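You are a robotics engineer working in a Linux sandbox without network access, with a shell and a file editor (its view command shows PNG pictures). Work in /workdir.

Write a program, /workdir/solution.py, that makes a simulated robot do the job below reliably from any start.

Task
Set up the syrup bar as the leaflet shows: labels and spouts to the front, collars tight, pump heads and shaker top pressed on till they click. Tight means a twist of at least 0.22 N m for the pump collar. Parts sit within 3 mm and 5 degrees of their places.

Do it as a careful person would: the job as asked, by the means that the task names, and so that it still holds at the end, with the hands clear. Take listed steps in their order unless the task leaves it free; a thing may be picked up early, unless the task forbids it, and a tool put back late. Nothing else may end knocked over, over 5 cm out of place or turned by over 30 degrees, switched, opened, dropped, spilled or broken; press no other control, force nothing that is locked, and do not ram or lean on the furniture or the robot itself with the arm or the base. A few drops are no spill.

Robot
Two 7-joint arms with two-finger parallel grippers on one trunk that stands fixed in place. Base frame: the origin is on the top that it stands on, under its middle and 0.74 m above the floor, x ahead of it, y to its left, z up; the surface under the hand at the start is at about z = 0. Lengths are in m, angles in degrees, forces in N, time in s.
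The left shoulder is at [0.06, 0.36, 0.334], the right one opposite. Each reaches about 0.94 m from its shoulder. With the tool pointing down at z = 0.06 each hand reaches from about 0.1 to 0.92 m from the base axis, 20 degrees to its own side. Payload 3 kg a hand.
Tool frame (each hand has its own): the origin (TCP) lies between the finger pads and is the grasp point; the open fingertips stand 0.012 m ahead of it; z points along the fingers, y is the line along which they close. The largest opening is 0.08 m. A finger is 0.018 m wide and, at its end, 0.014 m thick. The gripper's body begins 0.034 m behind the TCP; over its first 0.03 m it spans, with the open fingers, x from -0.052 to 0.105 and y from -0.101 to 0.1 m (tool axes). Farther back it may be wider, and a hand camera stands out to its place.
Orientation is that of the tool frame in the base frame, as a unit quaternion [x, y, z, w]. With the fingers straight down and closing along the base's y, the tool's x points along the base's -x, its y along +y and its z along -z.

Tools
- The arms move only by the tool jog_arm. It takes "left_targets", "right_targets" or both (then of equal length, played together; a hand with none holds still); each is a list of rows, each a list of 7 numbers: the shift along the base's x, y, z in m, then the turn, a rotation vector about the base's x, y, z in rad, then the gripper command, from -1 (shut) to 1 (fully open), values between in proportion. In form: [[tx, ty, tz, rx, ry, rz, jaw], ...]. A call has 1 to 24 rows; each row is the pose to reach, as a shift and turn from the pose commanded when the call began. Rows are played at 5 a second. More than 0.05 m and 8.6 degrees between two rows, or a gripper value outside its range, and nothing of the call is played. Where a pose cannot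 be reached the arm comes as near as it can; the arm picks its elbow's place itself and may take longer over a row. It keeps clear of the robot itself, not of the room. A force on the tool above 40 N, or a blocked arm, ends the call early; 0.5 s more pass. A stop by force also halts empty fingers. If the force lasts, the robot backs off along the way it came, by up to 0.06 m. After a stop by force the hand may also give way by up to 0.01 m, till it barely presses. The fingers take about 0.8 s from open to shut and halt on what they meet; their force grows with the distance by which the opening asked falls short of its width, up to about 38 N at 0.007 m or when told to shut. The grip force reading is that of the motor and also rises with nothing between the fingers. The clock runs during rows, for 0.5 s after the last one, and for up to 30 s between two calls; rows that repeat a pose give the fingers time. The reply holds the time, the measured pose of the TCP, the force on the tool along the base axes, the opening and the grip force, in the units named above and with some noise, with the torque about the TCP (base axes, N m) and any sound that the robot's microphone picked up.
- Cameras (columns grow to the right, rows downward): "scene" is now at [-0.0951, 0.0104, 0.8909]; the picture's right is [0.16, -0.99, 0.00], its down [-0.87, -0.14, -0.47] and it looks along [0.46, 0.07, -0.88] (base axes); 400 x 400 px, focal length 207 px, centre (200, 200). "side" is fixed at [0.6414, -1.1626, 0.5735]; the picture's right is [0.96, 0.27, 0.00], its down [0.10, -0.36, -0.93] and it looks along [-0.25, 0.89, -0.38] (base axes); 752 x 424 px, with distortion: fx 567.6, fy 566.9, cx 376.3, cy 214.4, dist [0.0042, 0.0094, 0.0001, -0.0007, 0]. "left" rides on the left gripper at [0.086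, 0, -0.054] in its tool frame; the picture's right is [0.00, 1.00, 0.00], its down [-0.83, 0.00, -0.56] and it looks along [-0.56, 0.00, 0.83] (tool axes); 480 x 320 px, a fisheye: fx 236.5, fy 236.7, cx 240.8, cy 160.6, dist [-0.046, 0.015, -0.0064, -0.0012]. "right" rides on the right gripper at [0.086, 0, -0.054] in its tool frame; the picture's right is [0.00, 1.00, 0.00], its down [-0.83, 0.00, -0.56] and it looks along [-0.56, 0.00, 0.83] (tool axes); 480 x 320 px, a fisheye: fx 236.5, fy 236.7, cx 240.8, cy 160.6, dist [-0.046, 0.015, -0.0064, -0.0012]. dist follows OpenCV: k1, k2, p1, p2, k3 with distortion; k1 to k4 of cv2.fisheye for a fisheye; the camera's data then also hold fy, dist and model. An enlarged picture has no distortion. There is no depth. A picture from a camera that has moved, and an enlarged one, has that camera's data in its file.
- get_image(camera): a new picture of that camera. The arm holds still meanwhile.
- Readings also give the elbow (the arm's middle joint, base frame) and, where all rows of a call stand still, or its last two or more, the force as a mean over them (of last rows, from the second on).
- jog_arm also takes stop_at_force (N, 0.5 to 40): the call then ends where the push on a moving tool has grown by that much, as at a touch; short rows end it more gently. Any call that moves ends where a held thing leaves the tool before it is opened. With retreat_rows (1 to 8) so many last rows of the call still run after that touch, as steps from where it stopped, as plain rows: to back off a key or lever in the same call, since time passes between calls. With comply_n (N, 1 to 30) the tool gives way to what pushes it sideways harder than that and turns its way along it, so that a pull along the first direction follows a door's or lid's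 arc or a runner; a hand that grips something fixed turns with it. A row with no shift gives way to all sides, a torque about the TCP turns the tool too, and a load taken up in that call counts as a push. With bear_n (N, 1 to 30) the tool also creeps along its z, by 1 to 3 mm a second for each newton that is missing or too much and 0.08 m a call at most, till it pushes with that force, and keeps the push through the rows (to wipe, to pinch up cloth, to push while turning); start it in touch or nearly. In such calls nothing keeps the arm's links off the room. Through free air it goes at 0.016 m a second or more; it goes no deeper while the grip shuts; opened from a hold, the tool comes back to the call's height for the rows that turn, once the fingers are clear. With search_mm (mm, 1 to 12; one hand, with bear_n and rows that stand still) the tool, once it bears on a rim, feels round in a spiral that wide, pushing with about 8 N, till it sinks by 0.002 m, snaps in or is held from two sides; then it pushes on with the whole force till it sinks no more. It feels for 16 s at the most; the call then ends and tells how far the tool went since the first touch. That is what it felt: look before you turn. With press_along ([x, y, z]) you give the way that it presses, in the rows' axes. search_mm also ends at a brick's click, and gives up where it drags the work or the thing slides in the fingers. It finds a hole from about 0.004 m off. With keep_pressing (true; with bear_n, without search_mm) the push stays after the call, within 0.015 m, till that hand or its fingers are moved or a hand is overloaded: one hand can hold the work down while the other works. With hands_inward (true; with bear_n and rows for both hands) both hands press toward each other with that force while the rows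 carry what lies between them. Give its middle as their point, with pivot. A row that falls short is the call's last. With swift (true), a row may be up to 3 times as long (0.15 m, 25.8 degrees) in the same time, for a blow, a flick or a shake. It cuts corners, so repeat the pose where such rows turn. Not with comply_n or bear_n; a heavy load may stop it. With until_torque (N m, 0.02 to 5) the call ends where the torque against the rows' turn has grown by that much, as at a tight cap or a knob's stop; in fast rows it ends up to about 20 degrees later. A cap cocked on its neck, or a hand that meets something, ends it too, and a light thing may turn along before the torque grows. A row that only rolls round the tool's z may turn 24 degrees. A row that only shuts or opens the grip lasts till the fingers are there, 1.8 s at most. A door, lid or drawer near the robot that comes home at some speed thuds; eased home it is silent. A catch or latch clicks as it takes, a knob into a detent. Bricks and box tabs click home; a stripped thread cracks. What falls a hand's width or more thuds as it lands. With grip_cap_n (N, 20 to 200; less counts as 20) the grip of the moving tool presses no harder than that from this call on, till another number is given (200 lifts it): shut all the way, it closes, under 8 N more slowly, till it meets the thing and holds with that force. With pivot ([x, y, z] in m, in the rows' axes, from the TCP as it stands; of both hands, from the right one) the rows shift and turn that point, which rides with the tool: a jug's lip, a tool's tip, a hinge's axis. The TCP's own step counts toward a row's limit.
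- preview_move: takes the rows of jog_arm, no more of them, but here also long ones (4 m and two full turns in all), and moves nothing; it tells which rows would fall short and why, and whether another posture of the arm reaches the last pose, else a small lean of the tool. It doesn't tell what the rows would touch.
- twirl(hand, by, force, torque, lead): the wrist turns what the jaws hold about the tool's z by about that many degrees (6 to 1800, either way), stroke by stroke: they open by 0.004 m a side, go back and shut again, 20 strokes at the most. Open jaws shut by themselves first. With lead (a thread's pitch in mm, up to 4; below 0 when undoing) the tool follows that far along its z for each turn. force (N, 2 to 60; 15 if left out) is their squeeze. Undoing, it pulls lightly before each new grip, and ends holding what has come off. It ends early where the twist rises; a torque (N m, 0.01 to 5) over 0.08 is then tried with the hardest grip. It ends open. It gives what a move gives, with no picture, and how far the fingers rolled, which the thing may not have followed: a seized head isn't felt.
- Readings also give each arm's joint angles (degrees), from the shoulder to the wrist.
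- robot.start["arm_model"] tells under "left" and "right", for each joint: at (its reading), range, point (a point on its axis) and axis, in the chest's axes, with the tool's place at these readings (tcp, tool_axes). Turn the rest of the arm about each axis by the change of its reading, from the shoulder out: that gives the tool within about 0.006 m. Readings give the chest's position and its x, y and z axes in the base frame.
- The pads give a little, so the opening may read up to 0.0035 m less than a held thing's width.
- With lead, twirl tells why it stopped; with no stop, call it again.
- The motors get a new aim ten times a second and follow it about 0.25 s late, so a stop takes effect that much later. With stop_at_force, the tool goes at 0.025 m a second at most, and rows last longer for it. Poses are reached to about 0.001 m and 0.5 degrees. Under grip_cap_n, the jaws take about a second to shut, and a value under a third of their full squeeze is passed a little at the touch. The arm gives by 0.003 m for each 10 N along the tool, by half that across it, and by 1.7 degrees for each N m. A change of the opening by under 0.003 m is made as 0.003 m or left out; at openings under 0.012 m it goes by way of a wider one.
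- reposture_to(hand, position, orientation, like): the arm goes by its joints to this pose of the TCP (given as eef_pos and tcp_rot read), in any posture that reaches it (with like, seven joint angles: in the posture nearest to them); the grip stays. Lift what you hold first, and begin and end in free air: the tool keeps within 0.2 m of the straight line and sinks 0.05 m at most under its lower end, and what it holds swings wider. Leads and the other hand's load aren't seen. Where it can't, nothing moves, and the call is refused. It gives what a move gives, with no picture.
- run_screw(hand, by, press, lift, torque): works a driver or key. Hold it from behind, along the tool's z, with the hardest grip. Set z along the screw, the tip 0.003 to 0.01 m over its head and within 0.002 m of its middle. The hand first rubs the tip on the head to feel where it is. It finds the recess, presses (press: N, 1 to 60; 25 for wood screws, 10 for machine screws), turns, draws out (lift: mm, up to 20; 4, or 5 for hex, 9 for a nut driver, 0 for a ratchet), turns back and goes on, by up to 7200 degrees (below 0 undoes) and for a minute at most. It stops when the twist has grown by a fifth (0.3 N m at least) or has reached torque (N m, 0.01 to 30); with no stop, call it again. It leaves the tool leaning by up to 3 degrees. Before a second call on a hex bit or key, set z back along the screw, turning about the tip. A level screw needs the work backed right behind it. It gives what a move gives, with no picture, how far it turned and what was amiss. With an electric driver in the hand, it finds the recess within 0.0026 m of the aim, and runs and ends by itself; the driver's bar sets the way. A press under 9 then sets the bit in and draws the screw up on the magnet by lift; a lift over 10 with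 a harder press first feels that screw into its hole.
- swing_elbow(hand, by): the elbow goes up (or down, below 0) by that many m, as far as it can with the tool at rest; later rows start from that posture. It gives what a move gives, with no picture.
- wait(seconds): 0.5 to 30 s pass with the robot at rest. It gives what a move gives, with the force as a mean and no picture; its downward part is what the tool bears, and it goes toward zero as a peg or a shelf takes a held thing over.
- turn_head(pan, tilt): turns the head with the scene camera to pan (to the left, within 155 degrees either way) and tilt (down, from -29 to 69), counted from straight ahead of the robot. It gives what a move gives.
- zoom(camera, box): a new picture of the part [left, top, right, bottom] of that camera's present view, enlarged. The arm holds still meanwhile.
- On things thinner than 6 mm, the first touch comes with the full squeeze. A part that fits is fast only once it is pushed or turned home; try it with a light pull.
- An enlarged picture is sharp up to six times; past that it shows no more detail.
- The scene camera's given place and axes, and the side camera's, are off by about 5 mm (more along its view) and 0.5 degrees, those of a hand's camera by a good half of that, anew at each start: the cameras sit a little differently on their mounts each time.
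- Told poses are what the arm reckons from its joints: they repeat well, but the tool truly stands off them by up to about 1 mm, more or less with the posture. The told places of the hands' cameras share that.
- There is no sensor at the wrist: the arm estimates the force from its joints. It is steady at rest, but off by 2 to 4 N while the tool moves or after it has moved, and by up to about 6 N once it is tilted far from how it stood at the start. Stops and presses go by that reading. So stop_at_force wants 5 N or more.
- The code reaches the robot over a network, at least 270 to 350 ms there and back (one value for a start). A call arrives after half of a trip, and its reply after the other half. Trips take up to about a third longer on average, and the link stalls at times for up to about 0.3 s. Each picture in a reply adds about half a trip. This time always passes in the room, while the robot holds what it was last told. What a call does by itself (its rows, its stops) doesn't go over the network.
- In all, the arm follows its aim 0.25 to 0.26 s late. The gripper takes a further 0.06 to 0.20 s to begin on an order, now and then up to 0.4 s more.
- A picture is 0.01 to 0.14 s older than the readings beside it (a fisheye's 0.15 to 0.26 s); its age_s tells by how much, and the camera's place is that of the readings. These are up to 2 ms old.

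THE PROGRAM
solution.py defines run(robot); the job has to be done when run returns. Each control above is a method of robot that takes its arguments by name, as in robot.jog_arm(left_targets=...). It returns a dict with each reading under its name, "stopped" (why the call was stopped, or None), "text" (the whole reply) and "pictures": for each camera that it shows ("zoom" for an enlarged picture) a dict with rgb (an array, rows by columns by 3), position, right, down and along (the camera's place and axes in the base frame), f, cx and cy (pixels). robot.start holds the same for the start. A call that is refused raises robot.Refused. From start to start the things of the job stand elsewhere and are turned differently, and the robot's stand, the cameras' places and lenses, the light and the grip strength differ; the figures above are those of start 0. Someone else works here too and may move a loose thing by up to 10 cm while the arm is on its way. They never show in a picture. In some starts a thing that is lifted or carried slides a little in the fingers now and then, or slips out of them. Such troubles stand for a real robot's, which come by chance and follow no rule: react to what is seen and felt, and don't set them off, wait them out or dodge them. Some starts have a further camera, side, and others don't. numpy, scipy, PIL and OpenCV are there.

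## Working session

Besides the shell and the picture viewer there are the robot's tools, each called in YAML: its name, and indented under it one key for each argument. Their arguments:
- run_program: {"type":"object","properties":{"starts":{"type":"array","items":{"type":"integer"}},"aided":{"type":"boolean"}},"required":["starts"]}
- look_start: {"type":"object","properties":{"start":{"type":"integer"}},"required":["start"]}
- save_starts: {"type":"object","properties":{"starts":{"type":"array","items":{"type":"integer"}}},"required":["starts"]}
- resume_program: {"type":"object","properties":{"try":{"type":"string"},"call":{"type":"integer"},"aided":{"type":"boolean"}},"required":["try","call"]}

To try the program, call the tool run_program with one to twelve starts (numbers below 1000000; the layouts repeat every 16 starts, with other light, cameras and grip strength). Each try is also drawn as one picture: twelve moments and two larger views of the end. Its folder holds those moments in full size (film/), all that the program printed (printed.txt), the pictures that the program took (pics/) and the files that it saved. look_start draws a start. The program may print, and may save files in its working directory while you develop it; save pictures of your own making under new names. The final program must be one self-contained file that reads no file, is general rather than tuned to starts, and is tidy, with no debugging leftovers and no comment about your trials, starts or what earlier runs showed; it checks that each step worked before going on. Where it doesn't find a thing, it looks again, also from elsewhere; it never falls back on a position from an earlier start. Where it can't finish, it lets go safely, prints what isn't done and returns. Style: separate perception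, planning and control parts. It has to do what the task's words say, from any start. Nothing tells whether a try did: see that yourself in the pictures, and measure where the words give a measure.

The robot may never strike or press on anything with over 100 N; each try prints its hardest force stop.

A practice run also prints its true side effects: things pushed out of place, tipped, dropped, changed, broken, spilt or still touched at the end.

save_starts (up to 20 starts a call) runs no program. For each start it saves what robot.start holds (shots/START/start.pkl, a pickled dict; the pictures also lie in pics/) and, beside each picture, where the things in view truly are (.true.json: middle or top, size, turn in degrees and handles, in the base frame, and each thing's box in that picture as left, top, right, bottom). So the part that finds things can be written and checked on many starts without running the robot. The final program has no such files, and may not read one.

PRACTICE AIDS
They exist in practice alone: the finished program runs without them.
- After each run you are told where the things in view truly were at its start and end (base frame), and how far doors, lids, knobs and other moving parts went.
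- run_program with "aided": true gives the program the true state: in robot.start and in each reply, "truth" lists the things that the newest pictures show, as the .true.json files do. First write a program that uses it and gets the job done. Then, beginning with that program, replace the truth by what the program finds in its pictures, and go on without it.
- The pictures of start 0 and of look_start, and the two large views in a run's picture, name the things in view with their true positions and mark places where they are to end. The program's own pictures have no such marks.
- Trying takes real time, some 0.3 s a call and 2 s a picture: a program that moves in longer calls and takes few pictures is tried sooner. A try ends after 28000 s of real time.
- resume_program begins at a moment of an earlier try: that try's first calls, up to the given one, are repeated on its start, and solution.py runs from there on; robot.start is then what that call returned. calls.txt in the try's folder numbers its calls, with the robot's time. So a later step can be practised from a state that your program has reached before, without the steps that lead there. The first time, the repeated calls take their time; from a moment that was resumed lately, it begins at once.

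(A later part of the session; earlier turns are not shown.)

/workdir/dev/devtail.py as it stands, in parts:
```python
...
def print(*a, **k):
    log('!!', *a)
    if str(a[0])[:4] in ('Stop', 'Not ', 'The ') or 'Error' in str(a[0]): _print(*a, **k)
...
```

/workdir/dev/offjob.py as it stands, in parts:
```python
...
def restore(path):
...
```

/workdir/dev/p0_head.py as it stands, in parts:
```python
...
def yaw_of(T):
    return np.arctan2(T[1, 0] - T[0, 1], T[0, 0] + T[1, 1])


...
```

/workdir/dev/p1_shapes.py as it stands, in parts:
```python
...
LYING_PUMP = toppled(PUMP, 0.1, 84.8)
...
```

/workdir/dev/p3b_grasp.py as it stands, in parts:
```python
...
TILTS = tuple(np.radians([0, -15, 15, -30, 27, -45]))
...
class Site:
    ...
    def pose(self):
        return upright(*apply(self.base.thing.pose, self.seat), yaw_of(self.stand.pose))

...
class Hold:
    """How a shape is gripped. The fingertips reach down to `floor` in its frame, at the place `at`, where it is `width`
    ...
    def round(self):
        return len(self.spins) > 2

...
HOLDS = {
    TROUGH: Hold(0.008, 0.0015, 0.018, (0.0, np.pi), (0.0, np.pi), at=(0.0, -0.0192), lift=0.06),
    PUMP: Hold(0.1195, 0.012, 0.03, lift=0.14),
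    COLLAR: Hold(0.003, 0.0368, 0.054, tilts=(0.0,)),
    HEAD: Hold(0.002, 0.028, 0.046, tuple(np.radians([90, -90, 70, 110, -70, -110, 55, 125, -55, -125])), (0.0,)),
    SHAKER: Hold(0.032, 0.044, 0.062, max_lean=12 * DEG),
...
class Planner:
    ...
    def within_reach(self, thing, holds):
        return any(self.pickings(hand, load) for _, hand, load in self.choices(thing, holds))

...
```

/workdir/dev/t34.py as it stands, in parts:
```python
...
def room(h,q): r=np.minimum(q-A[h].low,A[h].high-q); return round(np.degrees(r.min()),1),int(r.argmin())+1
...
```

```bash
cd /workdir; for s in 104 105 106 107 108 109 110 111; do echo "--- $s"; grep -n -A400 'DROPPED' runs/034_start$s/log.txt | grep -E '!!|==|found|TRUTH|CHECK' | cut -c1-170 | head -16; done
```

```text
--- 104
371:== DROPPED 259 pump [463. -34. 296.]
373-!! pump of the cake batter flask: injected
390-   #276 found sprinkle shaker [378. 629.   0.] ERR [2.9 1.4 0. ] yaw -0.0 tilt 0.0/0
398-#284 reposture_to {} REFUSED it found no way there; nothing moved right [0.423, -0.36, 0.842] [0.0, -10.0, 0.0, 50.0, 0.0, 120.0, 0.0]
399-#284 reposture_to {} REFUSED it found no way there; nothing moved right [0.423, -0.36, 0.842] [0.0, -10.0, 0.0, 50.0, 0.0, 120.0, 0.0]
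400-#284 reposture_to {} REFUSED it found no way there; nothing moved right [0.423, -0.36, 0.842] [0.0, -10.0, 0.0, 50.0, 0.0, 120.0, 0.0]
445-!! pump of the cake batter flask: a pump is not to be found
517-!! pump of the cake batter flask: a pump is not to be found
589-!! pump of the cake batter flask: a pump is not to be found
663-!! pump of the cake batter flask: a pump is not to be found
664-== FAILED the pump of the cake batter flask could not be fitted
665-CHECKPOINT 542  cpu 640 real 1654
--- 105
327:== DROPPED 224 pump [ 507. -305.  288.]
328-   #225 TRUTH new place pump [0.518, -0.206, 0.01] 30.0 85
330-!! pump of the cake batter flask: injected
333-   #227 found pump#0 [ 507. -186.    0.] ERR [-0.2  1.  -0. ] yaw -90.6 tilt 0.0/85
347-   #238 TRUTH new place pump [0.52, -0.214, 0.014] 36.0 82
350-!! pump of the cake batter flask: the pump is not where it was
355-   #243 found pump#0 [ 507. -198.    0.] ERR [ 1.5 -2.1 -3. ] yaw 97.4 tilt 0.0/82
369-!! pump of the cake batter flask: the pump is not where it was
387-   #270 found pump collar [ 230. -404.    0.] ERR [-3.9  0.5 -0.5] yaw 0.0 tilt 0.0/0
390-   #272 found pump#0 [ 507. -203.    0.] ERR [ 2.4 -6.1 -3. ] yaw 99.5 tilt 0.0/82
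405-!! pump of the cake batter flask: the pump is not where it was
476-   #353 found pump#0 [ 497. -185.    0.] ERR [-8.3 10.3 -3. ] yaw 96.6 tilt 0.0/82
491-!! pump of the cake batter flask: the pump is not where it was
492-== FAILED the pump of the cake batter flask could not be fitted
493-CHECKPOINT 364  cpu 425 real 1315
--- 106
338:== DROPPED 237 pump [ 552. -204.  294.]
340-!! pump of the cake batter flask: injected
343-   #240 found pump#0 [ 542. -111.    0.] ERR [-0.5  1.5 -0. ] yaw 94.4 tilt 0.0/85
348-!! pump of the cake batter flask: the pump has fallen and can't be stood up
351-!! pump of the cake batter flask: the pump has fallen and can't be stood up
354-!! pump of the cake batter flask: the pump has fallen and can't be stood up
357-!! pump of the cake batter flask: the pump has fallen and can't be stood up
358-== FAILED the pump of the cake batter flask could not be fitted
359-CHECKPOINT 246  cpu 146 real 638
--- 107
303:== DROPPED 198 pump [ 490. -376.  290.]
304-   #199 TRUTH new place pump [0.511, -0.281, 0.01] -26.0 85
306-!! pump of the cake batter flask: injected
309-   #201 found pump#0 [ 515. -258.    0.] ERR [-0.1  1.1 -0. ] yaw -74.1 tilt 0.0/85
323-   #212 TRUTH new place pump [0.492, -0.283, 0.013] -150.0 82
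325-   #213 TRUTH new place pump [0.485, -0.29, 0.131] -46.0 117
327-   #214 TRUTH new place pump [0.486, -0.289, 0.191] -46.0 117
329-   #215 TRUTH new place pump [0.52, 0.248, 0.261] -85.0 116
331-   #216 TRUTH new place pump [0.52, 0.248, 0.132] -85.0 117
336-   #219 TRUTH new place pump [0.52, 0.249, 0.036] -85.0 113
338-   #220 TRUTH new place pump [0.52, 0.25, 0.026] -86.0 107
340-   #221 TRUTH new place pump [0.52, 0.251, 0.01] 88.0 85
342-   #222 TRUTH new place pump [0.509, 0.251, 0.01] 8.0 85
362-   #238 TRUTH new place pump [0.509, 0.25, 0.15] 8.0 85
364-   #239 TRUTH new place pump [0.599, -0.055, 0.419] -34.0 31
411-== pump of the chocolate flask
--- 108
374:== DROPPED 253 pump [ 513. -421.  279.]
375-   #254 TRUTH new place pump [0.5, -0.165, 0.01] 23.0 85
377-!! pump of the cake batter flask: injected
380-   #256 found pump#0 [ 511. -186.    0.] ERR [ 1.2 -1.1 -0. ] yaw 94.4 tilt 0.0/85
396-!! pump of the cake batter flask: the pump is not where it was
418-   #289 found pump#0 [ 508. -185.    0.] ERR [-0.7 -1.1 -0. ] yaw 91.7 tilt 0.0/85
425-#295 reposture_to {} REFUSED it found no way there; nothing moved right [0.538, -0.204, 0.208] [0.8, 14.2, 10.9, 118.4, 18.4, 71.3, 33.6]
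437-!! pump of the cake batter flask: the pump is not where it was
500-   #365 found pump#0 [ 509. -174.    0.] ERR [-4.   7.1 -0. ] yaw 90.8 tilt 0.0/85
505-!! pump of the cake batter flask: the pump has fallen and can't be stood up
508-!! pump of the cake batter flask: the pump has fallen and can't be stood up
509-== FAILED the pump of the cake batter flask could not be fitted
510-CHECKPOINT 369  cpu 315 real 1139
--- 109
298:== DROPPED 195 pump [ 465. -362.  295.]
299-   #196 TRUTH new place pump [0.487, -0.229, 0.01] -24.0 85
301-!! pump of the cake batter flask: injected
304-   #198 found pump#0 [ 491. -207.    0.] ERR [ 1.4  0.2 -0. ] yaw -73.7 tilt 0.0/85
316-   #208 TRUTH new place pump [0.478, -0.228, 0.01] -176.0 85
319-!! pump of the cake batter flask: the pump is not where it was
324-   #212 found pump#0 [ 479. -206.    0.] ERR [ 0.1  0.4 -0. ] yaw 83.4 tilt 0.0/85
352-   #236 TRUTH new place pump head [0.551, 0.21, 0.01] 31.0 0
360-!! pump of the cake batter flask: the pump has fallen and can't be stood up
363-!! pump of the cake batter flask: the pump has fallen and can't be stood up
366-!! pump of the cake batter flask: the pump has fallen and can't be stood up
367-== FAILED the pump of the cake batter flask could not be fitted
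368-CHECKPOINT 243  cpu 182 real 749
--- 110
363:== DROPPED 257 pump [ 471. -276.  301.]
365-!! pump of the cake batter flask: injected
380-   #272 found pump#0 [ 484. -120.    0.] ERR [ 0.2  1.1 -0. ] yaw -73.3 tilt 0.0/85
399-   #288 TRUTH new place pump [0.47, -0.144, 0.013] -148.0 83
401-   #289 TRUTH new place pump [0.469, -0.144, 0.152] -148.0 83
403-   #290 TRUTH new place pump [0.558, 0.328, 0.353] -112.0 82
405-   #291 TRUTH new place pump [0.559, 0.329, 0.152] -112.0 82
410-   #294 TRUTH new place pump [0.56, 0.328, 0.04] -114.0 85
412-   #295 TRUTH new place pump [0.561, 0.328, 0.01] -114.0 85
414-   #296 TRUTH new place pump [0.57, 0.342, 0.01] 47.0 85
431-   #309 TRUTH new place pump [0.57, 0.343, 0.151] 47.0 85
433-   #310 TRUTH new place pump [0.569, 0.343, 0.281] 47.0 85
435-#311 reposture_to {} REFUSED it found no way there; nothing moved left [0.444, -0.346, 0.485] [32.6, 45.7, 36.0, 51.5, 32.8, 69.3, 101.5]
436-#311 reposture_to {} REFUSED it found no way there; nothing moved left [0.444, -0.346, 0.485] [32.6, 45.7, 36.0, 51.5, 32.8, 69.3, 101.5]
437-#311 reposture_to {} REFUSED it found no way there; nothing moved left [0.444, -0.346, 0.485] [32.6, 45.7, 36.0, 51.5, 32.8, 69.3, 101.5]
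438-   #311 TRUTH new place pump [0.626, 0.275, 0.307] 55.0 85
--- 111
273:== DROPPED 170 pump [ 539. -188.  290.]
275-!! pump of the cake batter flask: injected
278-   #173 found pump#0 [534. -99.   0.] ERR [-1.2  1.3 -0. ] yaw -73.7 tilt 0.0/85
293-!! pump of the cake batter flask: the pump is not where it was
299-   #189 found pump#0 [534. -91.   0.] ERR [-0.8  0.8 -0. ] yaw -65.6 tilt 0.0/85
310-!! pump of the cake batter flask: the hand did not get through
327-   #211 TRUTH new place pump [0.525, -0.072, 0.011] -174.0 84
330-!! pump of the cake batter flask: the pump is not where it was
335-   #216 found pump#0 [535. -89.   0.] ERR [-0.5  1.5 -0. ] yaw -83.4 tilt 0.0/85
354-!! pump of the cake batter flask: the pump is not where it was
355-== FAILED the pump of the cake batter flask could not be fitted
356-CHECKPOINT 231  cpu 239 real 882
```

```bash
cd /workdir; R=1 dev/lg 034_start105 224 256 | cut -c1-190 | head -50; echo; dev/lg 034_start108 253 270 | cut -c1-190 | head -24; echo;  dev/lg 034_start111 170 231 | grep -E 'measure|!!|STOP|stopped|TRUTH' | cut -c1-220 | head -40
```

```text
 #224 TRUTH new place pump [0.543 -0.183 0.027] -140.0 98
#224 jog r d=[23.2 94.8 11.1] j=-0.20 n=3 p [0.5304 -0.2096 0.2994] F [1.2 -1.0 -0.9] w 0.0323 0.0 heard: thud thud
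== DROPPED 224 pump [507. -305. 288.]
 #225 TRUTH new place pump [0.518 -0.206 0.01] 30.0 85
#225 jog r d=[0. 0. 0.] j=-1.00 n=1 p [0.5305 -0.2095 0.2994] F [1.5 -1.0 -0.6] w 0.0 25.2 
!! pump of the cake batter flask: injected
#226 rep r p [0.4894 -0.2812 0.2142] F [1.2 0.2 0.0] w 0.0 25.4 dq 1 
 #227 found pump#0 [507. -186. 0.] ERR [-0.2 1. -0. ] yaw -90.6 tilt 0.0/85
#228 rep r p [0.5106 -0.2236 0.1403] F [1.3 -1.1 -0.5] w 0.0 24.6 dq 3 
 #229 measure pump#0 0.8 311 moved [-0. -0. 0.] 0.0 ERR [-0.5 1.1 0. ] yaw -90.5 tilt 0.0/85
#230 rep r p [0.5342 -0.2337 0.2145] F [0.4 -1.4 -1.1] w 0.0 24.7 dq 27 
#231 rep r p [0.5342 -0.2339 0.0842] F [2.2 -0.7 -0.1] w 0.0 24.7 dq 0 
#232 jog r d=[0. 0. 0.] j=0.12 n=1 p [0.5342 -0.2339 0.0843] F [2.3 -0.8 -0.1] w 0.0449 0.1 
 #233 measure pump#0 0.76 321 moved [0.6 -0.1 0. ] 0.0 ERR [0. 1. -0.] yaw -90.5 tilt 0.0/85
#234 jog r d=[0.6 -0.1 -20. ] j=0.12 n=2 p [0.5344 -0.2339 0.0641] F [1.8 0.2 -1.0] w 0.0449 0.1 
#235 jog {F10} r d=[0. 0. -50.] j=0.12 n=3 p [0.5345 -0.2339 0.0138] F [1.7 -0.3 -1.5] w 0.0449 0.1 
 #236 measure pump#0 0.7 198 moved [0.6 -2.8 0.3] -0.1 ERR [0.6 -1.8 0.3] yaw -90.6 tilt 0.0/85
#237 jog r d=[0.2 -1.7 0.1] j=0.12 n=1 p [0.5346 -0.2362 0.0138] F [1.3 0.0 -1.5] w 0.0449 0.1 
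 #238 TRUTH new place pump [0.52 -0.214 0.014] 36.0 82
#238 jog r d=[0. 0. 0.] j=-1.00 n=1 p [0.5386 -0.2362 0.0157] F [11.5 0.9 -0.3] w 0.0195 33.3 
#239 jog r d=[0. 0. 0.] j=0.12 n=1 p [0.5386 -0.2354 0.0165] F [1.5 -0.9 0.4] w 0.0451 0.1 
!! pump of the cake batter flask: the pump is not where it was
#240 jog r d=[-4.3 2.4 68.3] r2.1 j=0.12 n=4 p [0.5301 -0.2333 0.0818] F [2.8 0.3 0.0] w 0.0451 0.0 
#241 rep r p [0.5301 -0.2332 0.2826] F [1.7 -0.9 -0.5] w 0.0451 0.1 dq 3 
#242 rep r p [0.4364 -0.1477 0.2141] F [1.6 -0.1 0.9] w 0.0451 0.1 dq 1 
 #243 found pump#0 [507. -198. 0.] ERR [1.5 -2.1 -3. ] yaw 97.4 tilt 0.0/82
#244 rep r p [0.4708 -0.1882 0.2006] F [1.4 0.0 -0.7] w 0.0451 0.1 dq 3 
#245 rep r p [0.4709 -0.1875 0.1399] F [0.6 -0.9 0.3] w 0.0451 0.1 dq 2 
 #246 measure pump#0 0.61 303 moved [0.1 0. 0.1] -0.0 ERR [1.7 -1.2 -2.9] yaw 96.6 tilt 0.0/82
#247 rep r p [0.5485 -0.2338 0.1436] F [0.7 1.0 0.1] w 0.0451 0.1 dq 2 
#248 rep r p [0.5481 -0.2334 0.0841] F [1.9 -0.1 -0.2] w 0.0451 0.0 dq 2 
#249 jog r d=[0. 0. 0.] j=0.12 n=1 p [0.5481 -0.2335 0.0842] F [1.9 0.1 -0.1] w 0.0451 0.1 
 #250 measure pump#0 0.68 268 moved [-0.9 3.7 0. ] -0.8 ERR [0.6 2.3 -3. ] yaw 95.8 tilt 0.0/82
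#251 jog r d=[-1.4 3.1 -20. ] r0.8 j=0.12 n=2 p [0.5475 -0.2302 0.0641] F [2.0 -0.8 -0.7] w 0.0451 0.0 
#252 jog {F10} r d=[0. 0. -50.] j=0.12 n=3 p [0.5472 -0.2304 0.0141] F [1.8 -0.7 0.4] w 0.0451 0.1 
 #253 measure pump#0 0.38 200 moved [2.8 0. 0.1] -1.2 ERR [3. 1.9 -2.9] yaw 94.5 tilt 0.0/82
!! pump of the cake batter flask: the pump is not where it was
#254 jog r d=[0. 0. 70.] j=0.12 n=4 p [0.5471 -0.2303 0.0844] F [-0.2 -0.6 -1.7] w 0.0451 0.1 
#255 rep r p [0.5476 -0.2304 0.2842] F [1.0 -1.1 -1.6] w 0.0451 0.2 dq 3 
#256 rep r p [0.4351 -0.1516 0.2148] F [2.9 -1.3 -1.0] w 0.0451 0.1 dq 0 

 #253 TRUTH new place pump [0.5 -0.189 0.027] 22.0 100
#253 jog r d=[15.9 97. 8.3] j=-0.20 n=3 p [0.5281 -0.3234 0.2873] F [0.1 -1.7 1.6] w 0.0323 0.1 heard: thud
== DROPPED 253 pump [513. -421. 279.]
 #254 TRUTH new place pump [0.5 -0.165 0.01] 23.0 85
#254 jog r d=[0. 0. 0.] j=-1.00 n=1 p [0.5279 -0.3242 0.2873] F [0.1 -1.8 1.8] w 0.0 18.6 
!! pump of the cake batter flask: injected
 #256 found pump#0 [511. -186. 0.] ERR [1.2 -1.1 -0. ] yaw 94.4 tilt 0.0/85
 #258 measure pump#0 0.62 312 moved [0.8 -1.4 -0. ] 0.0 ERR [1.2 -1.5 -0. ] yaw 94.3 tilt 0.0/85
#261 jog r d=[0. 0. 0.] j=0.57 n=1 p [0.5453 -0.1938 0.0776] F [-1.4 -0.5 2.7] w 0.0627 0.1 
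 #262 measure pump#0 0.7 317 moved [0.5 0.6 0. ] 0.0 ERR [1.7 -0.8 -0. ] yaw 94.3 tilt 0.0/85
#263 jog r d=[-9.2 2.8 -17.3] j=0.57 n=1 p [0.5357 -0.1914 0.0599] F [-0.4 -0.8 2.4] w 0.0627 0.0 
#264 jog {F10} r d=[-24.4 5.5 -43.3] j=0.57 n=3 p [0.5115 -0.1849 0.0169] F [0.4 -0.7 2.4] w 0.0627 0.0 
 #265 measure pump#0 0.64 268 moved [0.2 -0.1 -0. ] 0.1 ERR [1.9 -0.9 -0. ] yaw 94.4 tilt 0.0/85
#266 jog r d=[0.3 -0.3 -0. ] j=0.57 n=1 p [0.5117 -0.1851 0.0171] F [0.4 -0.7 2.3] w 0.0627 0.0 
#267 jog r d=[0. 0. 0.] j=-1.00 n=1 p [0.515 -0.1857 0.0186] F [4.2 1.1 2.8] w 0.0384 24.9 
#268 jog r d=[0. 0. 0.] j=0.57 n=1 p [0.5151 -0.1854 0.0186] F [-0.5 -0.6 1.2] w 0.0627 0.1 
!! pump of the cake batter flask: the pump is not where it was
#269 jog r d=[30.9 -7.3 58.9] r0.8 j=0.57 n=4 p [0.5428 -0.1933 0.0758] F [-0.7 0.7 0.2] w 0.0627 0.1 

 #170 TRUTH new place pump [0.529 -0.079 0.01] 179.0 85
!! pump of the cake batter flask: injected
 #175 measure pump#0 0.77 305 moved [-0. 0. 0.] -0.0 ERR [-0.4 -1. 0. ] yaw -73.6 tilt 0.0/85
 #179 measure pump#0 0.67 296 moved [-0.4 0.3 0.1] 0.0 ERR [-0.9 -0.7 0.1] yaw -73.6 tilt 0.0/85
 #182 measure pump#0 0.64 247 moved [-0.1 0. 0.2] -0.0 ERR [-1. -0.7 0.2] yaw -73.6 tilt 0.0/85
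!! pump of the cake batter flask: the pump is not where it was
 #191 measure pump#0 0.72 307 moved [0.5 -0.9 0. ] -0.0 ERR [0.5 -0.8 0. ] yaw -65.7 tilt 0.0/85
 #195 measure pump#0 0.67 292 moved [0. 0.3 0.1] 0.0 ERR [0.6 -0.5 0.1] yaw -65.6 tilt 0.0/85
#197 jog {F10} l d=[0. 0. -50.] j=0.57 n=3 p [0.5354 -0.0922 0.029] F [0.7 -0.6 -0.4] w 0.0632 0.0 stopped in row 3: FORCE
!! pump of the cake batter flask: the hand did not get through
 #202 measure pump#0 0.67 301 moved [-0.1 0.1 0. ] 0.0 ERR [-0.2 1.1 -0. ] yaw -65.7 tilt 0.0/85
 #207 measure pump#0 0.65 291 moved [0.8 -1.6 0.1] 0.1 ERR [0.6 -0.5 0.1] yaw -65.6 tilt 0.0/85
 #210 measure pump#0 0.64 177 moved [-0. 0.2 0.3] -0.0 ERR [0.5 -0.2 0.3] yaw -65.7 tilt 0.0/85
 #211 TRUTH new place pump [0.525 -0.072 0.011] -174.0 84
!! pump of the cake batter flask: the pump is not where it was
 #218 measure pump#0 0.69 297 moved [-0. 0.1 0. ] 0.0 ERR [-0.2 1.5 -0. ] yaw -83.4 tilt 0.0/85
 #223 measure pump#0 0.64 292 moved [1.3 -1.3 0.1] 0.1 ERR [1.1 0.2 0.1] yaw -83.3 tilt 0.0/85
 #226 measure pump#0 0.67 182 moved [-0.6 0.6 0.4] 0.0 ERR [0.5 0.8 0.3] yaw -83.3 tilt 0.0/85
!! pump of the cake batter flask: the pump is not where it was
```

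```bash
cd /workdir; cat dev/show.py | head -20; python3 dev/show.py 034_start105 227 233 236 243 253 && cp v/a.png v/b.png; python3 dev/show.py 034_start111 173 179 182 195 210 226; dev/lg 034_start111 176 198 | cut -c1-170
```

```text
import sys; sys.path.insert(0,'/workdir/dev')
from lib import *
# show.py RUN n n n ... : pictures taken at these call numbers
P={p['n']:p for p in run_pics(sys.argv[1])}
save('a.png',grid([label(bright(P[int(n)]['rgb']),n) for n in sys.argv[2:]],3 if len(sys.argv)!=6 else 2))
#178 jog l d=[0. 0. 0.] j=0.57 n=1 p [0.518 -0.0936 0.0834] F [-0.6 0.6 1.0] w 0.0626 0.2 
 #179 measure pump#0 0.67 296 moved [-0.4 0.3 0.1] 0.0 ERR [-0.9 -0.7 0.1] yaw -73.6 tilt 0.0/85
#180 jog l d=[4.3 -1.9 -19.3] j=0.57 n=1 p [0.5226 -0.0959 0.064] F [-0.7 1.2 0.9] w 0.0626 0.1 
#181 jog {F10} l d=[11.8 -5.4 -48.3] j=0.57 n=3 p [0.5339 -0.1008 0.0161] F [-0.6 1.0 2.1] w 0.0626 0.0 
 #182 measure pump#0 0.64 247 moved [-0.1 0. 0.2] -0.0 ERR [-1. -0.7 0.2] yaw -73.6 tilt 0.0/85
#183 jog l d=[0. 0. 0.] j=-1.00 n=1 p [0.5372 -0.1003 0.0171] F [6.9 1.5 2.9] w 0.0313 42.9 
#184 jog l d=[0. 0. 0.] j=0.57 n=1 p [0.5369 -0.1004 0.017] F [1.4 -0.4 1.2] w 0.0632 0.0 
!! pump of the cake batter flask: the pump is not where it was
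#185 jog l d=[-19.7 7. 66.4] r1.2 j=0.57 n=4 p [0.5136 -0.0942 0.0818] F [0.8 1.4 0.0] w 0.0632 0.0 
 #189 found pump#0 [534. -91. 0.] ERR [-0.8 0.8 -0. ] yaw -65.6 tilt 0.0/85
 #191 measure pump#0 0.72 307 moved [0.5 -0.9 0. ] -0.0 ERR [0.5 -0.8 0. ] yaw -65.7 tilt 0.0/85
#194 jog l d=[0. 0. 0.] j=0.57 n=1 p [0.5359 -0.0927 0.0842] F [1.1 1.5 0.6] w 0.0632 0.1 
 #195 measure pump#0 0.67 292 moved [0. 0.3 0.1] 0.0 ERR [0.6 -0.5 0.1] yaw -65.6 tilt 0.0/85
#196 jog l d=[0. 0.3 -20. ] j=0.57 n=2 p [0.5354 -0.0923 0.0643] F [0.7 1.8 0.7] w 0.0632 0.0 
#197 jog {F10} l d=[0. 0. -50.] j=0.57 n=3 p [0.5354 -0.0922 0.029] F [0.7 -0.6 -0.4] w 0.0632 0.0 stopped in row 3: FORCE
!! pump of the cake batter flask: the hand did not get through
#198 jog l d=[0.2 -0.2 55. ] j=0.57 n=3 p [0.5353 -0.0927 0.0843] F [0.8 0.6 -0.4] w 0.0632 0.0 
```

View /workdir/v/b.png

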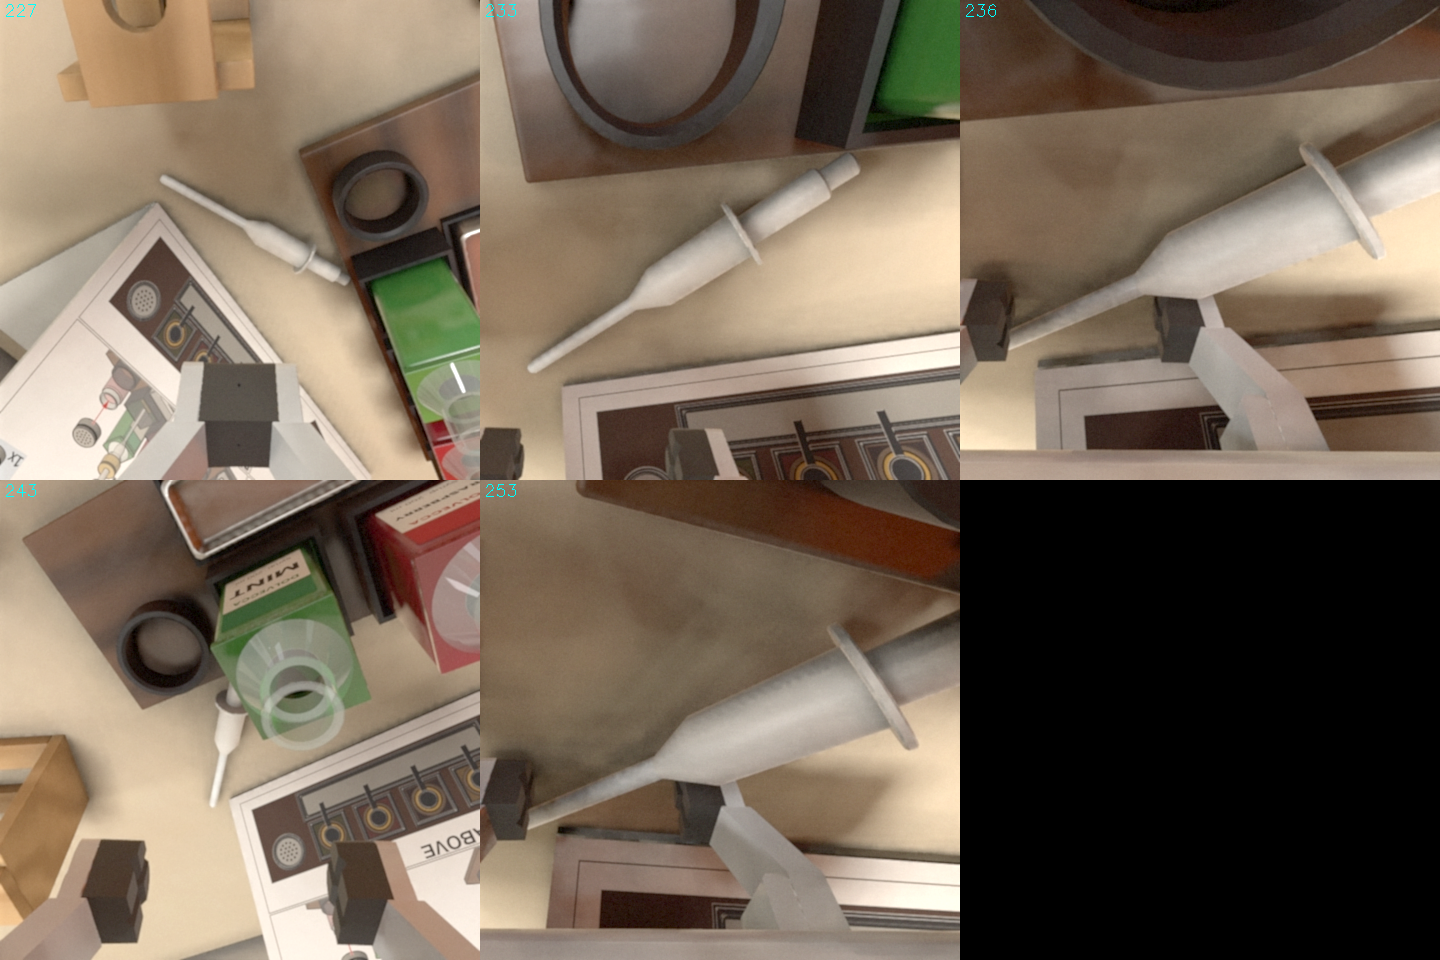

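View /workdir/v/a.png

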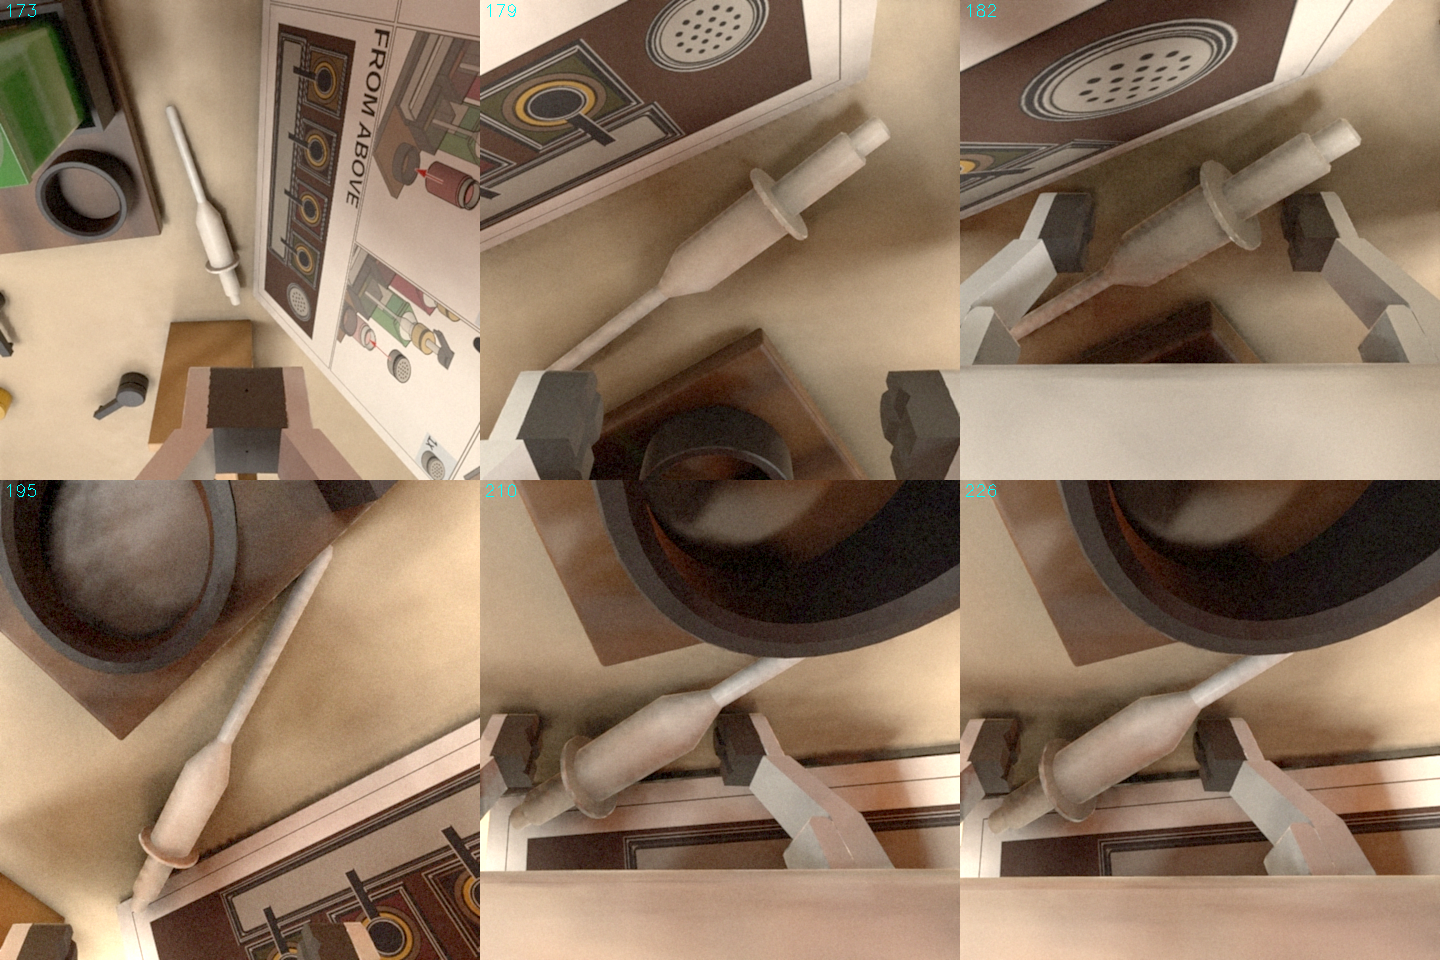

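```bash
cd /workdir; sed -n '/^ARM_BALLS/,/^class Arm/p' dev/p3_plan.py; sed -n '/^class Space/,/def _milestones/p' dev/p3_plan.py; cat dev/t36.py; cat dev/offjob.py
```

```text
ARM_BALLS = np.array([
    (0, 0, 0, 0.05, 0.085), (0, -0.08, 0, 0.04, 0.08),
    (1, 0, -0.065, 0, 0.064), (1, 0, -0.03, -0.05, 0.062), (1, 0, 0, -0.12, 0.06), (1, 0, 0, -0.19, 0.06),
    (2, 0, 0, 0.065, 0.064), (2, 0, -0.05, 0.03, 0.062), (2, 0, -0.12, 0, 0.06), (2, 0, -0.18, 0, 0.06),
    (3, 0, 0, -0.09, 0.06), (3, 0.035, 0.02, -0.045, 0.058), (3, 0.0825, 0.055, 0, 0.057),
    (4, 0, 0, 0.055, 0.057), (4, -0.045, 0.04, 0.025, 0.058), (4, -0.0825, 0.09, 0, 0.06),
    (5, 0, 0, -0.23, 0.06), (5, 0, 0.03, -0.18, 0.055), (5, 0, 0.07, -0.13, 0.04), (5, 0, 0.085, -0.07, 0.042),
    (5, 0, 0.075, 0, 0.056),
    (6, 0, 0, -0.005, 0.056), (6, 0.088, 0.035, 0, 0.05), (6, 0.088, -0.015, 0, 0.05),
    (7, 0, 0, 0.07, 0.048), (8, 0, -0.058, -0.122, 0.032), (8, 0, 0.058, -0.122, 0.032)])
HAND_BALLS = np.array(
    [(8, 0, y, z, 0.025) for y in np.linspace(-0.079, 0.079, 7) for z in (-0.057, -0.078)]
    + [(8, -0.036, y, z, 0.017) for y in (-0.02, 0, 0.02) for z in (-0.056, -0.08)]
    + [(8, 0.088, 0, -0.056, 0.021), (8, 0.06, 0, -0.075, 0.014), (8, 0.035, 0, -0.09, 0.016)])
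FINGER_BALLS = np.array([(8, 0, 0.007, 0.003, 0.01), (8, 0, 0.01, -0.011, 0.011), (8, 0, 0.013, -0.026, 0.013)])
ARM_MARGIN, HAND_MARGIN, POST_MARGIN, JOINT_MARGIN = 0.008, 0.002, 0.01, 4 * DEG
WIDE_BERTH, NARROW_BERTH = 0.035, 0.015

HEAD_POST = [cylinder(0.058, (0, 0.09)), box((-0.115, 0.075), (-0.03, 0.03), (0.085, 0.12)),
             Solid(pose((-0.095, 0, 0.39), turn("y", -17.5 * DEG)), (0, 0, 0.3), 0.028),
             Solid(pose((-0.15, 0, 0.8), turn("y", 10 * DEG)), (0, 0, 0.18), 0.07)]


def link_pose(i, angle):
    a, d, ca, sa = LINKS[i]
    c, s = np.cos(angle), np.sin(angle)
    T = np.zeros(np.shape(angle) + (4, 4))
    T[..., 0, 0], T[..., 0, 1], T[..., 0, 3] = c, -s, a
    T[..., 1, 0], T[..., 1, 1], T[..., 1, 2], T[..., 1, 3] = s * ca, c * ca, -sa, -d * sa
    T[..., 2, 0], T[..., 2, 1], T[..., 2, 2], T[..., 2, 3] = s * sa, c * sa, ca, d * ca
    T[..., 3, 3] = 1
    return T


class Arm:
class Space:
    """What one arm, with its opening and load, has to keep clear of, and how far the load may lean on its way."""

    def __init__(self, arm, solids, other_arm, other_q, opening=0.08, load=(), max_lean=np.pi):
        fingers = FINGER_BALLS + [0, 0, opening / 2, 0, 0]
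        self.arm, self.solids, self.max_lean = arm, list(solids), max_lean
        self.table = np.vstack([ARM_BALLS, HAND_BALLS, fingers, fingers * [1, 1, -1, 1, 1], np.reshape(load, (-1, 5))])
        self.radii = self.table[:, 4]
        self.margins = np.zeros(len(self.table))
        self.margins[:len(ARM_BALLS) + len(HAND_BALLS)] = HAND_MARGIN
        self.margins[:len(ARM_BALLS)] = ARM_MARGIN
        self.moving = np.arange(len(self.table)) >= SHOULDER_BALLS
        self.feet = np.array([apply(base, ARM_BALLS[0, 1:4]) for base in (arm.base, other_arm.base)])
        other = np.vstack([ARM_BALLS, HAND_BALLS[::3], [(8, 0, y, -0.012, 0.03) for y in (-0.04, 0.04)]])
        self.other_centres, self.other_radii = other_arm.balls(other_q, other), self._guarded(other, 0.026)

    @staticmethod
    def _guarded(table, margin=0.02):
        """The radii within which the robot does not let its moving parts come near these balls."""
        return table[:, 4] + np.where((table[:, 0] <= 1) & (np.abs(table[:, 2]) < 0.01), 0.023, margin)

    def clearances(self, q):
        """The least room, beyond the margins, of the arm's links and of the hand with its load."""
        centres = self.arm.balls(q, self.table).astype(np.float32)
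        links = self.table[:, 0]
        room = distances(self.solids, centres).min(-1) - self.margins
        robot = np.minimum(distances(HEAD_POST, centres).min(-1) - POST_MARGIN, self._gaps(centres, self.other_centres, self.other_radii))
        for near, far in ((links <= 1, links >= 5), (links == 2, links >= 5), (links == 3, links >= 8)):
            gaps = self._gaps(centres[..., far, :], centres[..., near, :], self._guarded(self.table[near]))
            robot[..., far] = np.minimum(robot[..., far], gaps)
        room = np.minimum(room, robot) - self.radii
        return room[..., self.moving & (links < 7)].min(-1), room[..., links >= 7].min(-1)

    @staticmethod
    def _gaps(points, centres, radii):
        squares = ((points ** 2).sum(-1)[..., None] + (centres ** 2).sum(-1)[..., None, :]
                   - 2 * points @ np.swapaxes(centres, -1, -2))
        return (np.sqrt(np.maximum(squares, 0)) - radii).min(-1)

    def rate(self, q, poses):
        """A cost for each start posture of going straight through `poses`; infinite where it can't."""
        trail, keeps_up = self.arm.follow(q, poses)
        joints = self.arm.joint_room(trail).min(0)
        cost = np.full(len(q), np.inf)
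        ok = np.flatnonzero(keeps_up & (joints > JOINT_MARGIN) & (trail[..., 3].max(0) < STRETCHED))
        if len(ok):
            trail = trail[:, ok]
            links, hand = (room.min(0) for room in self.clearances(trail))
            agility = np.linalg.svd(self.arm.jacobian(self.arm.frames(trail[[0, -1]])), compute_uv=False)[..., -1].min(0)
            feet = (self._gaps(self.arm.balls(trail, HAND_BALLS), self.feet, ARM_BALLS[0, 4]) - HAND_BALLS[:, 4]).min((0, 2))
            value = (250 * np.clip(0.036 - feet, 0, 1)
                     + 3 * np.clip(1 - links / 0.06, 0, 1) ** 2 + 2 * np.clip(1 - hand / 0.02, 0, 1) ** 2
                     + 3 * np.clip(1 - joints[ok] / (25 * DEG), 0, 1) ** 2 + 3 * np.clip(1 - agility / 0.1, 0, 1) ** 2
                     + 0.25 * (((trail[0] - EASY_POSTURE) * [0.6, 0.7, 1, 0.3, 1.2, 0.5, 0.5]) ** 2).sum(-1))
            cost[ok] = np.where((links > 0) & (hand > 0) & (agility > 0.025), value, np.inf)
        return cost

    def allows(self, q, poses):
        return bool(np.isfinite(self.rate(q[None], poses)[0]))

    def best_postures(self, poses, near=None):
        """(cost, start posture) for going straight through `poses`, the best first."""
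        q = self.arm.postures(poses[0])
        if len(q):
            q = q[np.minimum(*self.clearances(q)) > 0]
        if not len(q):
            return []
        cost = self.rate(q, poses)
        if near is not None:
            cost = cost + 0.15 * np.abs(q - near).max(-1)
        return [(cost[i], q[i]) for i in np.argsort(cost) if np.isfinite(cost[i])]

    def leg_is_free(self, start, goal, margin):
        """Whether a straight move of the joints is clear and keeps the tool near its line and its lean."""
        t = np.linspace(0, 1, int(np.abs(goal - start).max() / (2.5 * DEG)) + 3)[:, None]
        q = start + t * (goal - start)
        tools = self.arm.tool(q)
        points = tools[:, :3, 3]
        line = unit(points[-1] - points[0])
        along = np.clip((points - points[0]) @ line, 0, np.linalg.norm(points[-1] - points[0]))
        gravity = tools[:, 2, :3]
        if (np.linalg.norm(points - points[0] - along[:, None] * line, axis=1).max() > 0.15
                or points[:, 2].min() < min(points[0, 2], points[-1, 2]) - 0.035
                or (gravity @ gravity[0]).min() < np.cos(self.max_lean)):
            return False
        ramp = np.minimum(t, 1 - t)[:, 0] * np.abs(goal - start).max() / (20 * DEG)
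        for room, wanted, gain in zip(self.clearances(q), (0.015, margin), (0.008, margin)):
            at_ends = np.where(t[:, 0] < 0.5, room[0], room[-1])
            if (room < np.minimum(wanted, at_ends - 0.002 + gain * ramp)).any():
                return False
        return True

    def _above(self, q):
        """The posture q, and those that a free move straight up from it leads to."""
        found = [q]
        for rise in (0.06, 0.13, 0.2):
            T = self.arm.tool(q)
            trail, keeps_up = self.arm.follow(q[None], [T, raised(T, rise)])
            if keeps_up[0] and self.arm.joint_room(trail[-1, 0]) > JOINT_MARGIN and self.leg_is_free(q, trail[-1, 0], 0.0):
                found.append(trail[-1, 0])
        return found

    def _milestones(self, start, goal, count, spread):
exec(open('/workdir/dev/offjob.py').read())
import glob
P=FALLEN[PUMP][0]
for a in sys.argv[1:]:
    run,n=a.split(':'); job=restore(f'/workdir/runs/033_start{run}/cp_{n}.pkl'); room,pl=job.room,job.planner
    thing=[t for t in room.things if t.shape is P][0]; print(a,thing.pose[:3,3],np.degrees(yaw_of(thing.pose)).round(), 'leaflet',room.all(LEAFLET)[0].pose[:2,3],'stand',room.all(STAND)[0].pose[:2,3])
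    for x,w in ((-.039,.012),(0,.018),(.05,.006),(.085,.006)):
        out=[]
        for sk in (0,25,-25,50,-50):
            h=replace(HOLDS[P],at=(x,0),width=w,opening=w+.018+abs(sk)/2000,skews=(sk*DEG,),lift=.14)
            out.append(int(pl.within_reach(thing,[h])))
        print('  ',x,out)
# offline job from a checkpoint
import pickle,time,sys
def log(*a): print(*a)
exec(''.join(open('/workdir/dev/'+p+'.py').read() for p in ['p0_head','p1_shapes','p2a_fit','p2b_find','p3_plan','p3b_grasp','p4_move','p5_scout','p6_job']))
np.set_printoptions(precision=3,suppress=True,linewidth=200)
def key(s): return s.name if s is s.kind else f'{s.name}#{FALLEN[s.kind].index(s)}'
_SHAPES = {key(s): s for s in [STAND, TROUGH, HEAD, TOP, RACK, LEAFLET, PUMP, COLLAR, SHAKER] + FLASKS + sum(FALLEN.values(), [])}
_SHAPES['x'] = Shape('x', HEAD.creases, HEAD.opaque, HEAD.bulk)
def restore(path):
    d = pickle.load(open(path, 'rb'))
    class R: start=d['start']
    job = Job(R); job.body.readings = dict(d['last']); job.body.jaws = d['jaws']; job.body.aims = d['aims']; job.room.area = d['area']; job.scout.cameras.mounts = d['mounts']; job.scout.unseen = d['unseen']
    for t in d['things']:
        job.room.things.append(Thing(_SHAPES[t['shape']], t['pose'])); vars(job.room.things[-1]).update({k: v for k, v in t.items() if k != 'shape'})
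    th = job.room.things; job.sites = leaflet_steps(job.room.all(STAND)[0])
    for t in th: t.carrier = None if t.carrier is None else th[t.carrier]
    k = len(th) - d['lost']; job.room.things, job.room.lost = th[:k], th[k:]
    for s, i in zip(job.sites, d['sites']): s.thing = None if i is None else th[i]
    job.mover.loads.update({h: l and Load(th[l[0]], Hold(**l[1]), l[2]) for h, l in d['loads'].items()})
    return job
def setq(job,hand,q):
    b=job.body; a=b.arms[hand]; T=a.tool(q)
    b.readings={**b.readings,hand+'_joint angles':a.to_readings(q),hand+'_eef_pos':T[:3,3],hand+'_tcp_rot':Rotation.from_matrix(T[:3,:3]).as_quat()}
    b.aims[hand]=T
```

```bash
cd /workdir; export OMP_NUM_THREADS=1 OPENBLAS_NUM_THREADS=1
cat > dev/t40.py <<'E'
exec(open('/workdir/dev/offjob.py').read())
import glob,re
P=LYING_PUMP
for f in sorted(glob.glob('/workdir/runs/03[34]_start*/cp_*.pkl')):
    d=pickle.load(open(f,'rb'))
    if not any(t['shape']=='pump#0' for t in d['things']): continue
    job=restore(f); room,pl=job.room,job.planner
    thing=[t for t in room.things if t.shape is P][0]; thing.shape=P
    out=[]
    for h in [HOLDS[P]]+[replace(HOLDS[P],at=(x,0),width=w,opening=w+.018) for x,w in ((0,.018),(.055,.006))]+[Hold(0.0228,0.0015,0.016,(np.pi/2,-np.pi/2),(0.0,),(t,),at=(-0.0157,0),lift=.14,max_lean=np.pi) for t in TILTS[:5]]:
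        out.append(int(pl.within_reach(thing,[h])))
    print(f[14:],thing.pose[:2,3],np.degrees(yaw_of(thing.pose)).round(),out,flush=True)
E
timeout 550 python3 dev/t40.py
```

```text
033_start128/cp_371.pkl [-0.03   0.286] -9.0 [0, 0, 0, 0, 0, 0, 0, 0]
033_start130/cp_271.pkl [0.52  0.037] -94.0 [0, 0, 0, 0, 0, 0, 0, 0]
033_start130/cp_568.pkl [0.08  0.251] 166.0 [0, 0, 0, 0, 0, 0, 0, 0]
033_start131/cp_318.pkl [ 0.496 -0.17 ] 77.0 [0, 0, 0, 0, 1, 0, 1, 0]
033_start133/cp_611.pkl [-0.037 -0.433] -12.0 [0, 0, 0, 0, 0, 0, 0, 0]
033_start135/cp_1164.pkl [0.54  0.107] -128.0 [0, 0, 0, 0, 1, 0, 0, 0]
034_start105/cp_364.pkl [ 0.505 -0.194] -41.0 [0, 1, 0, 0, 0, 0, 0, 0]
034_start106/cp_246.pkl [ 0.542 -0.112] -111.0 [0, 0, 0, 0, 0, 0, 0, 0]
034_start108/cp_369.pkl [ 0.513 -0.179] 127.0 [0, 0, 0, 1, 1, 0, 0, 0]
034_start109/cp_243.pkl [ 0.479 -0.205] -92.0 [0, 0, 0, 0, 0, 0, 0, 0]
034_start110/cp_534.pkl [ 0.454 -0.303] -175.0 [0, 0, 0, 0, 0, 0, 0, 0]
034_start111/cp_231.pkl [ 0.536 -0.09 ] 121.0 [0, 0, 0, 1, 1, 0, 0, 0]
```

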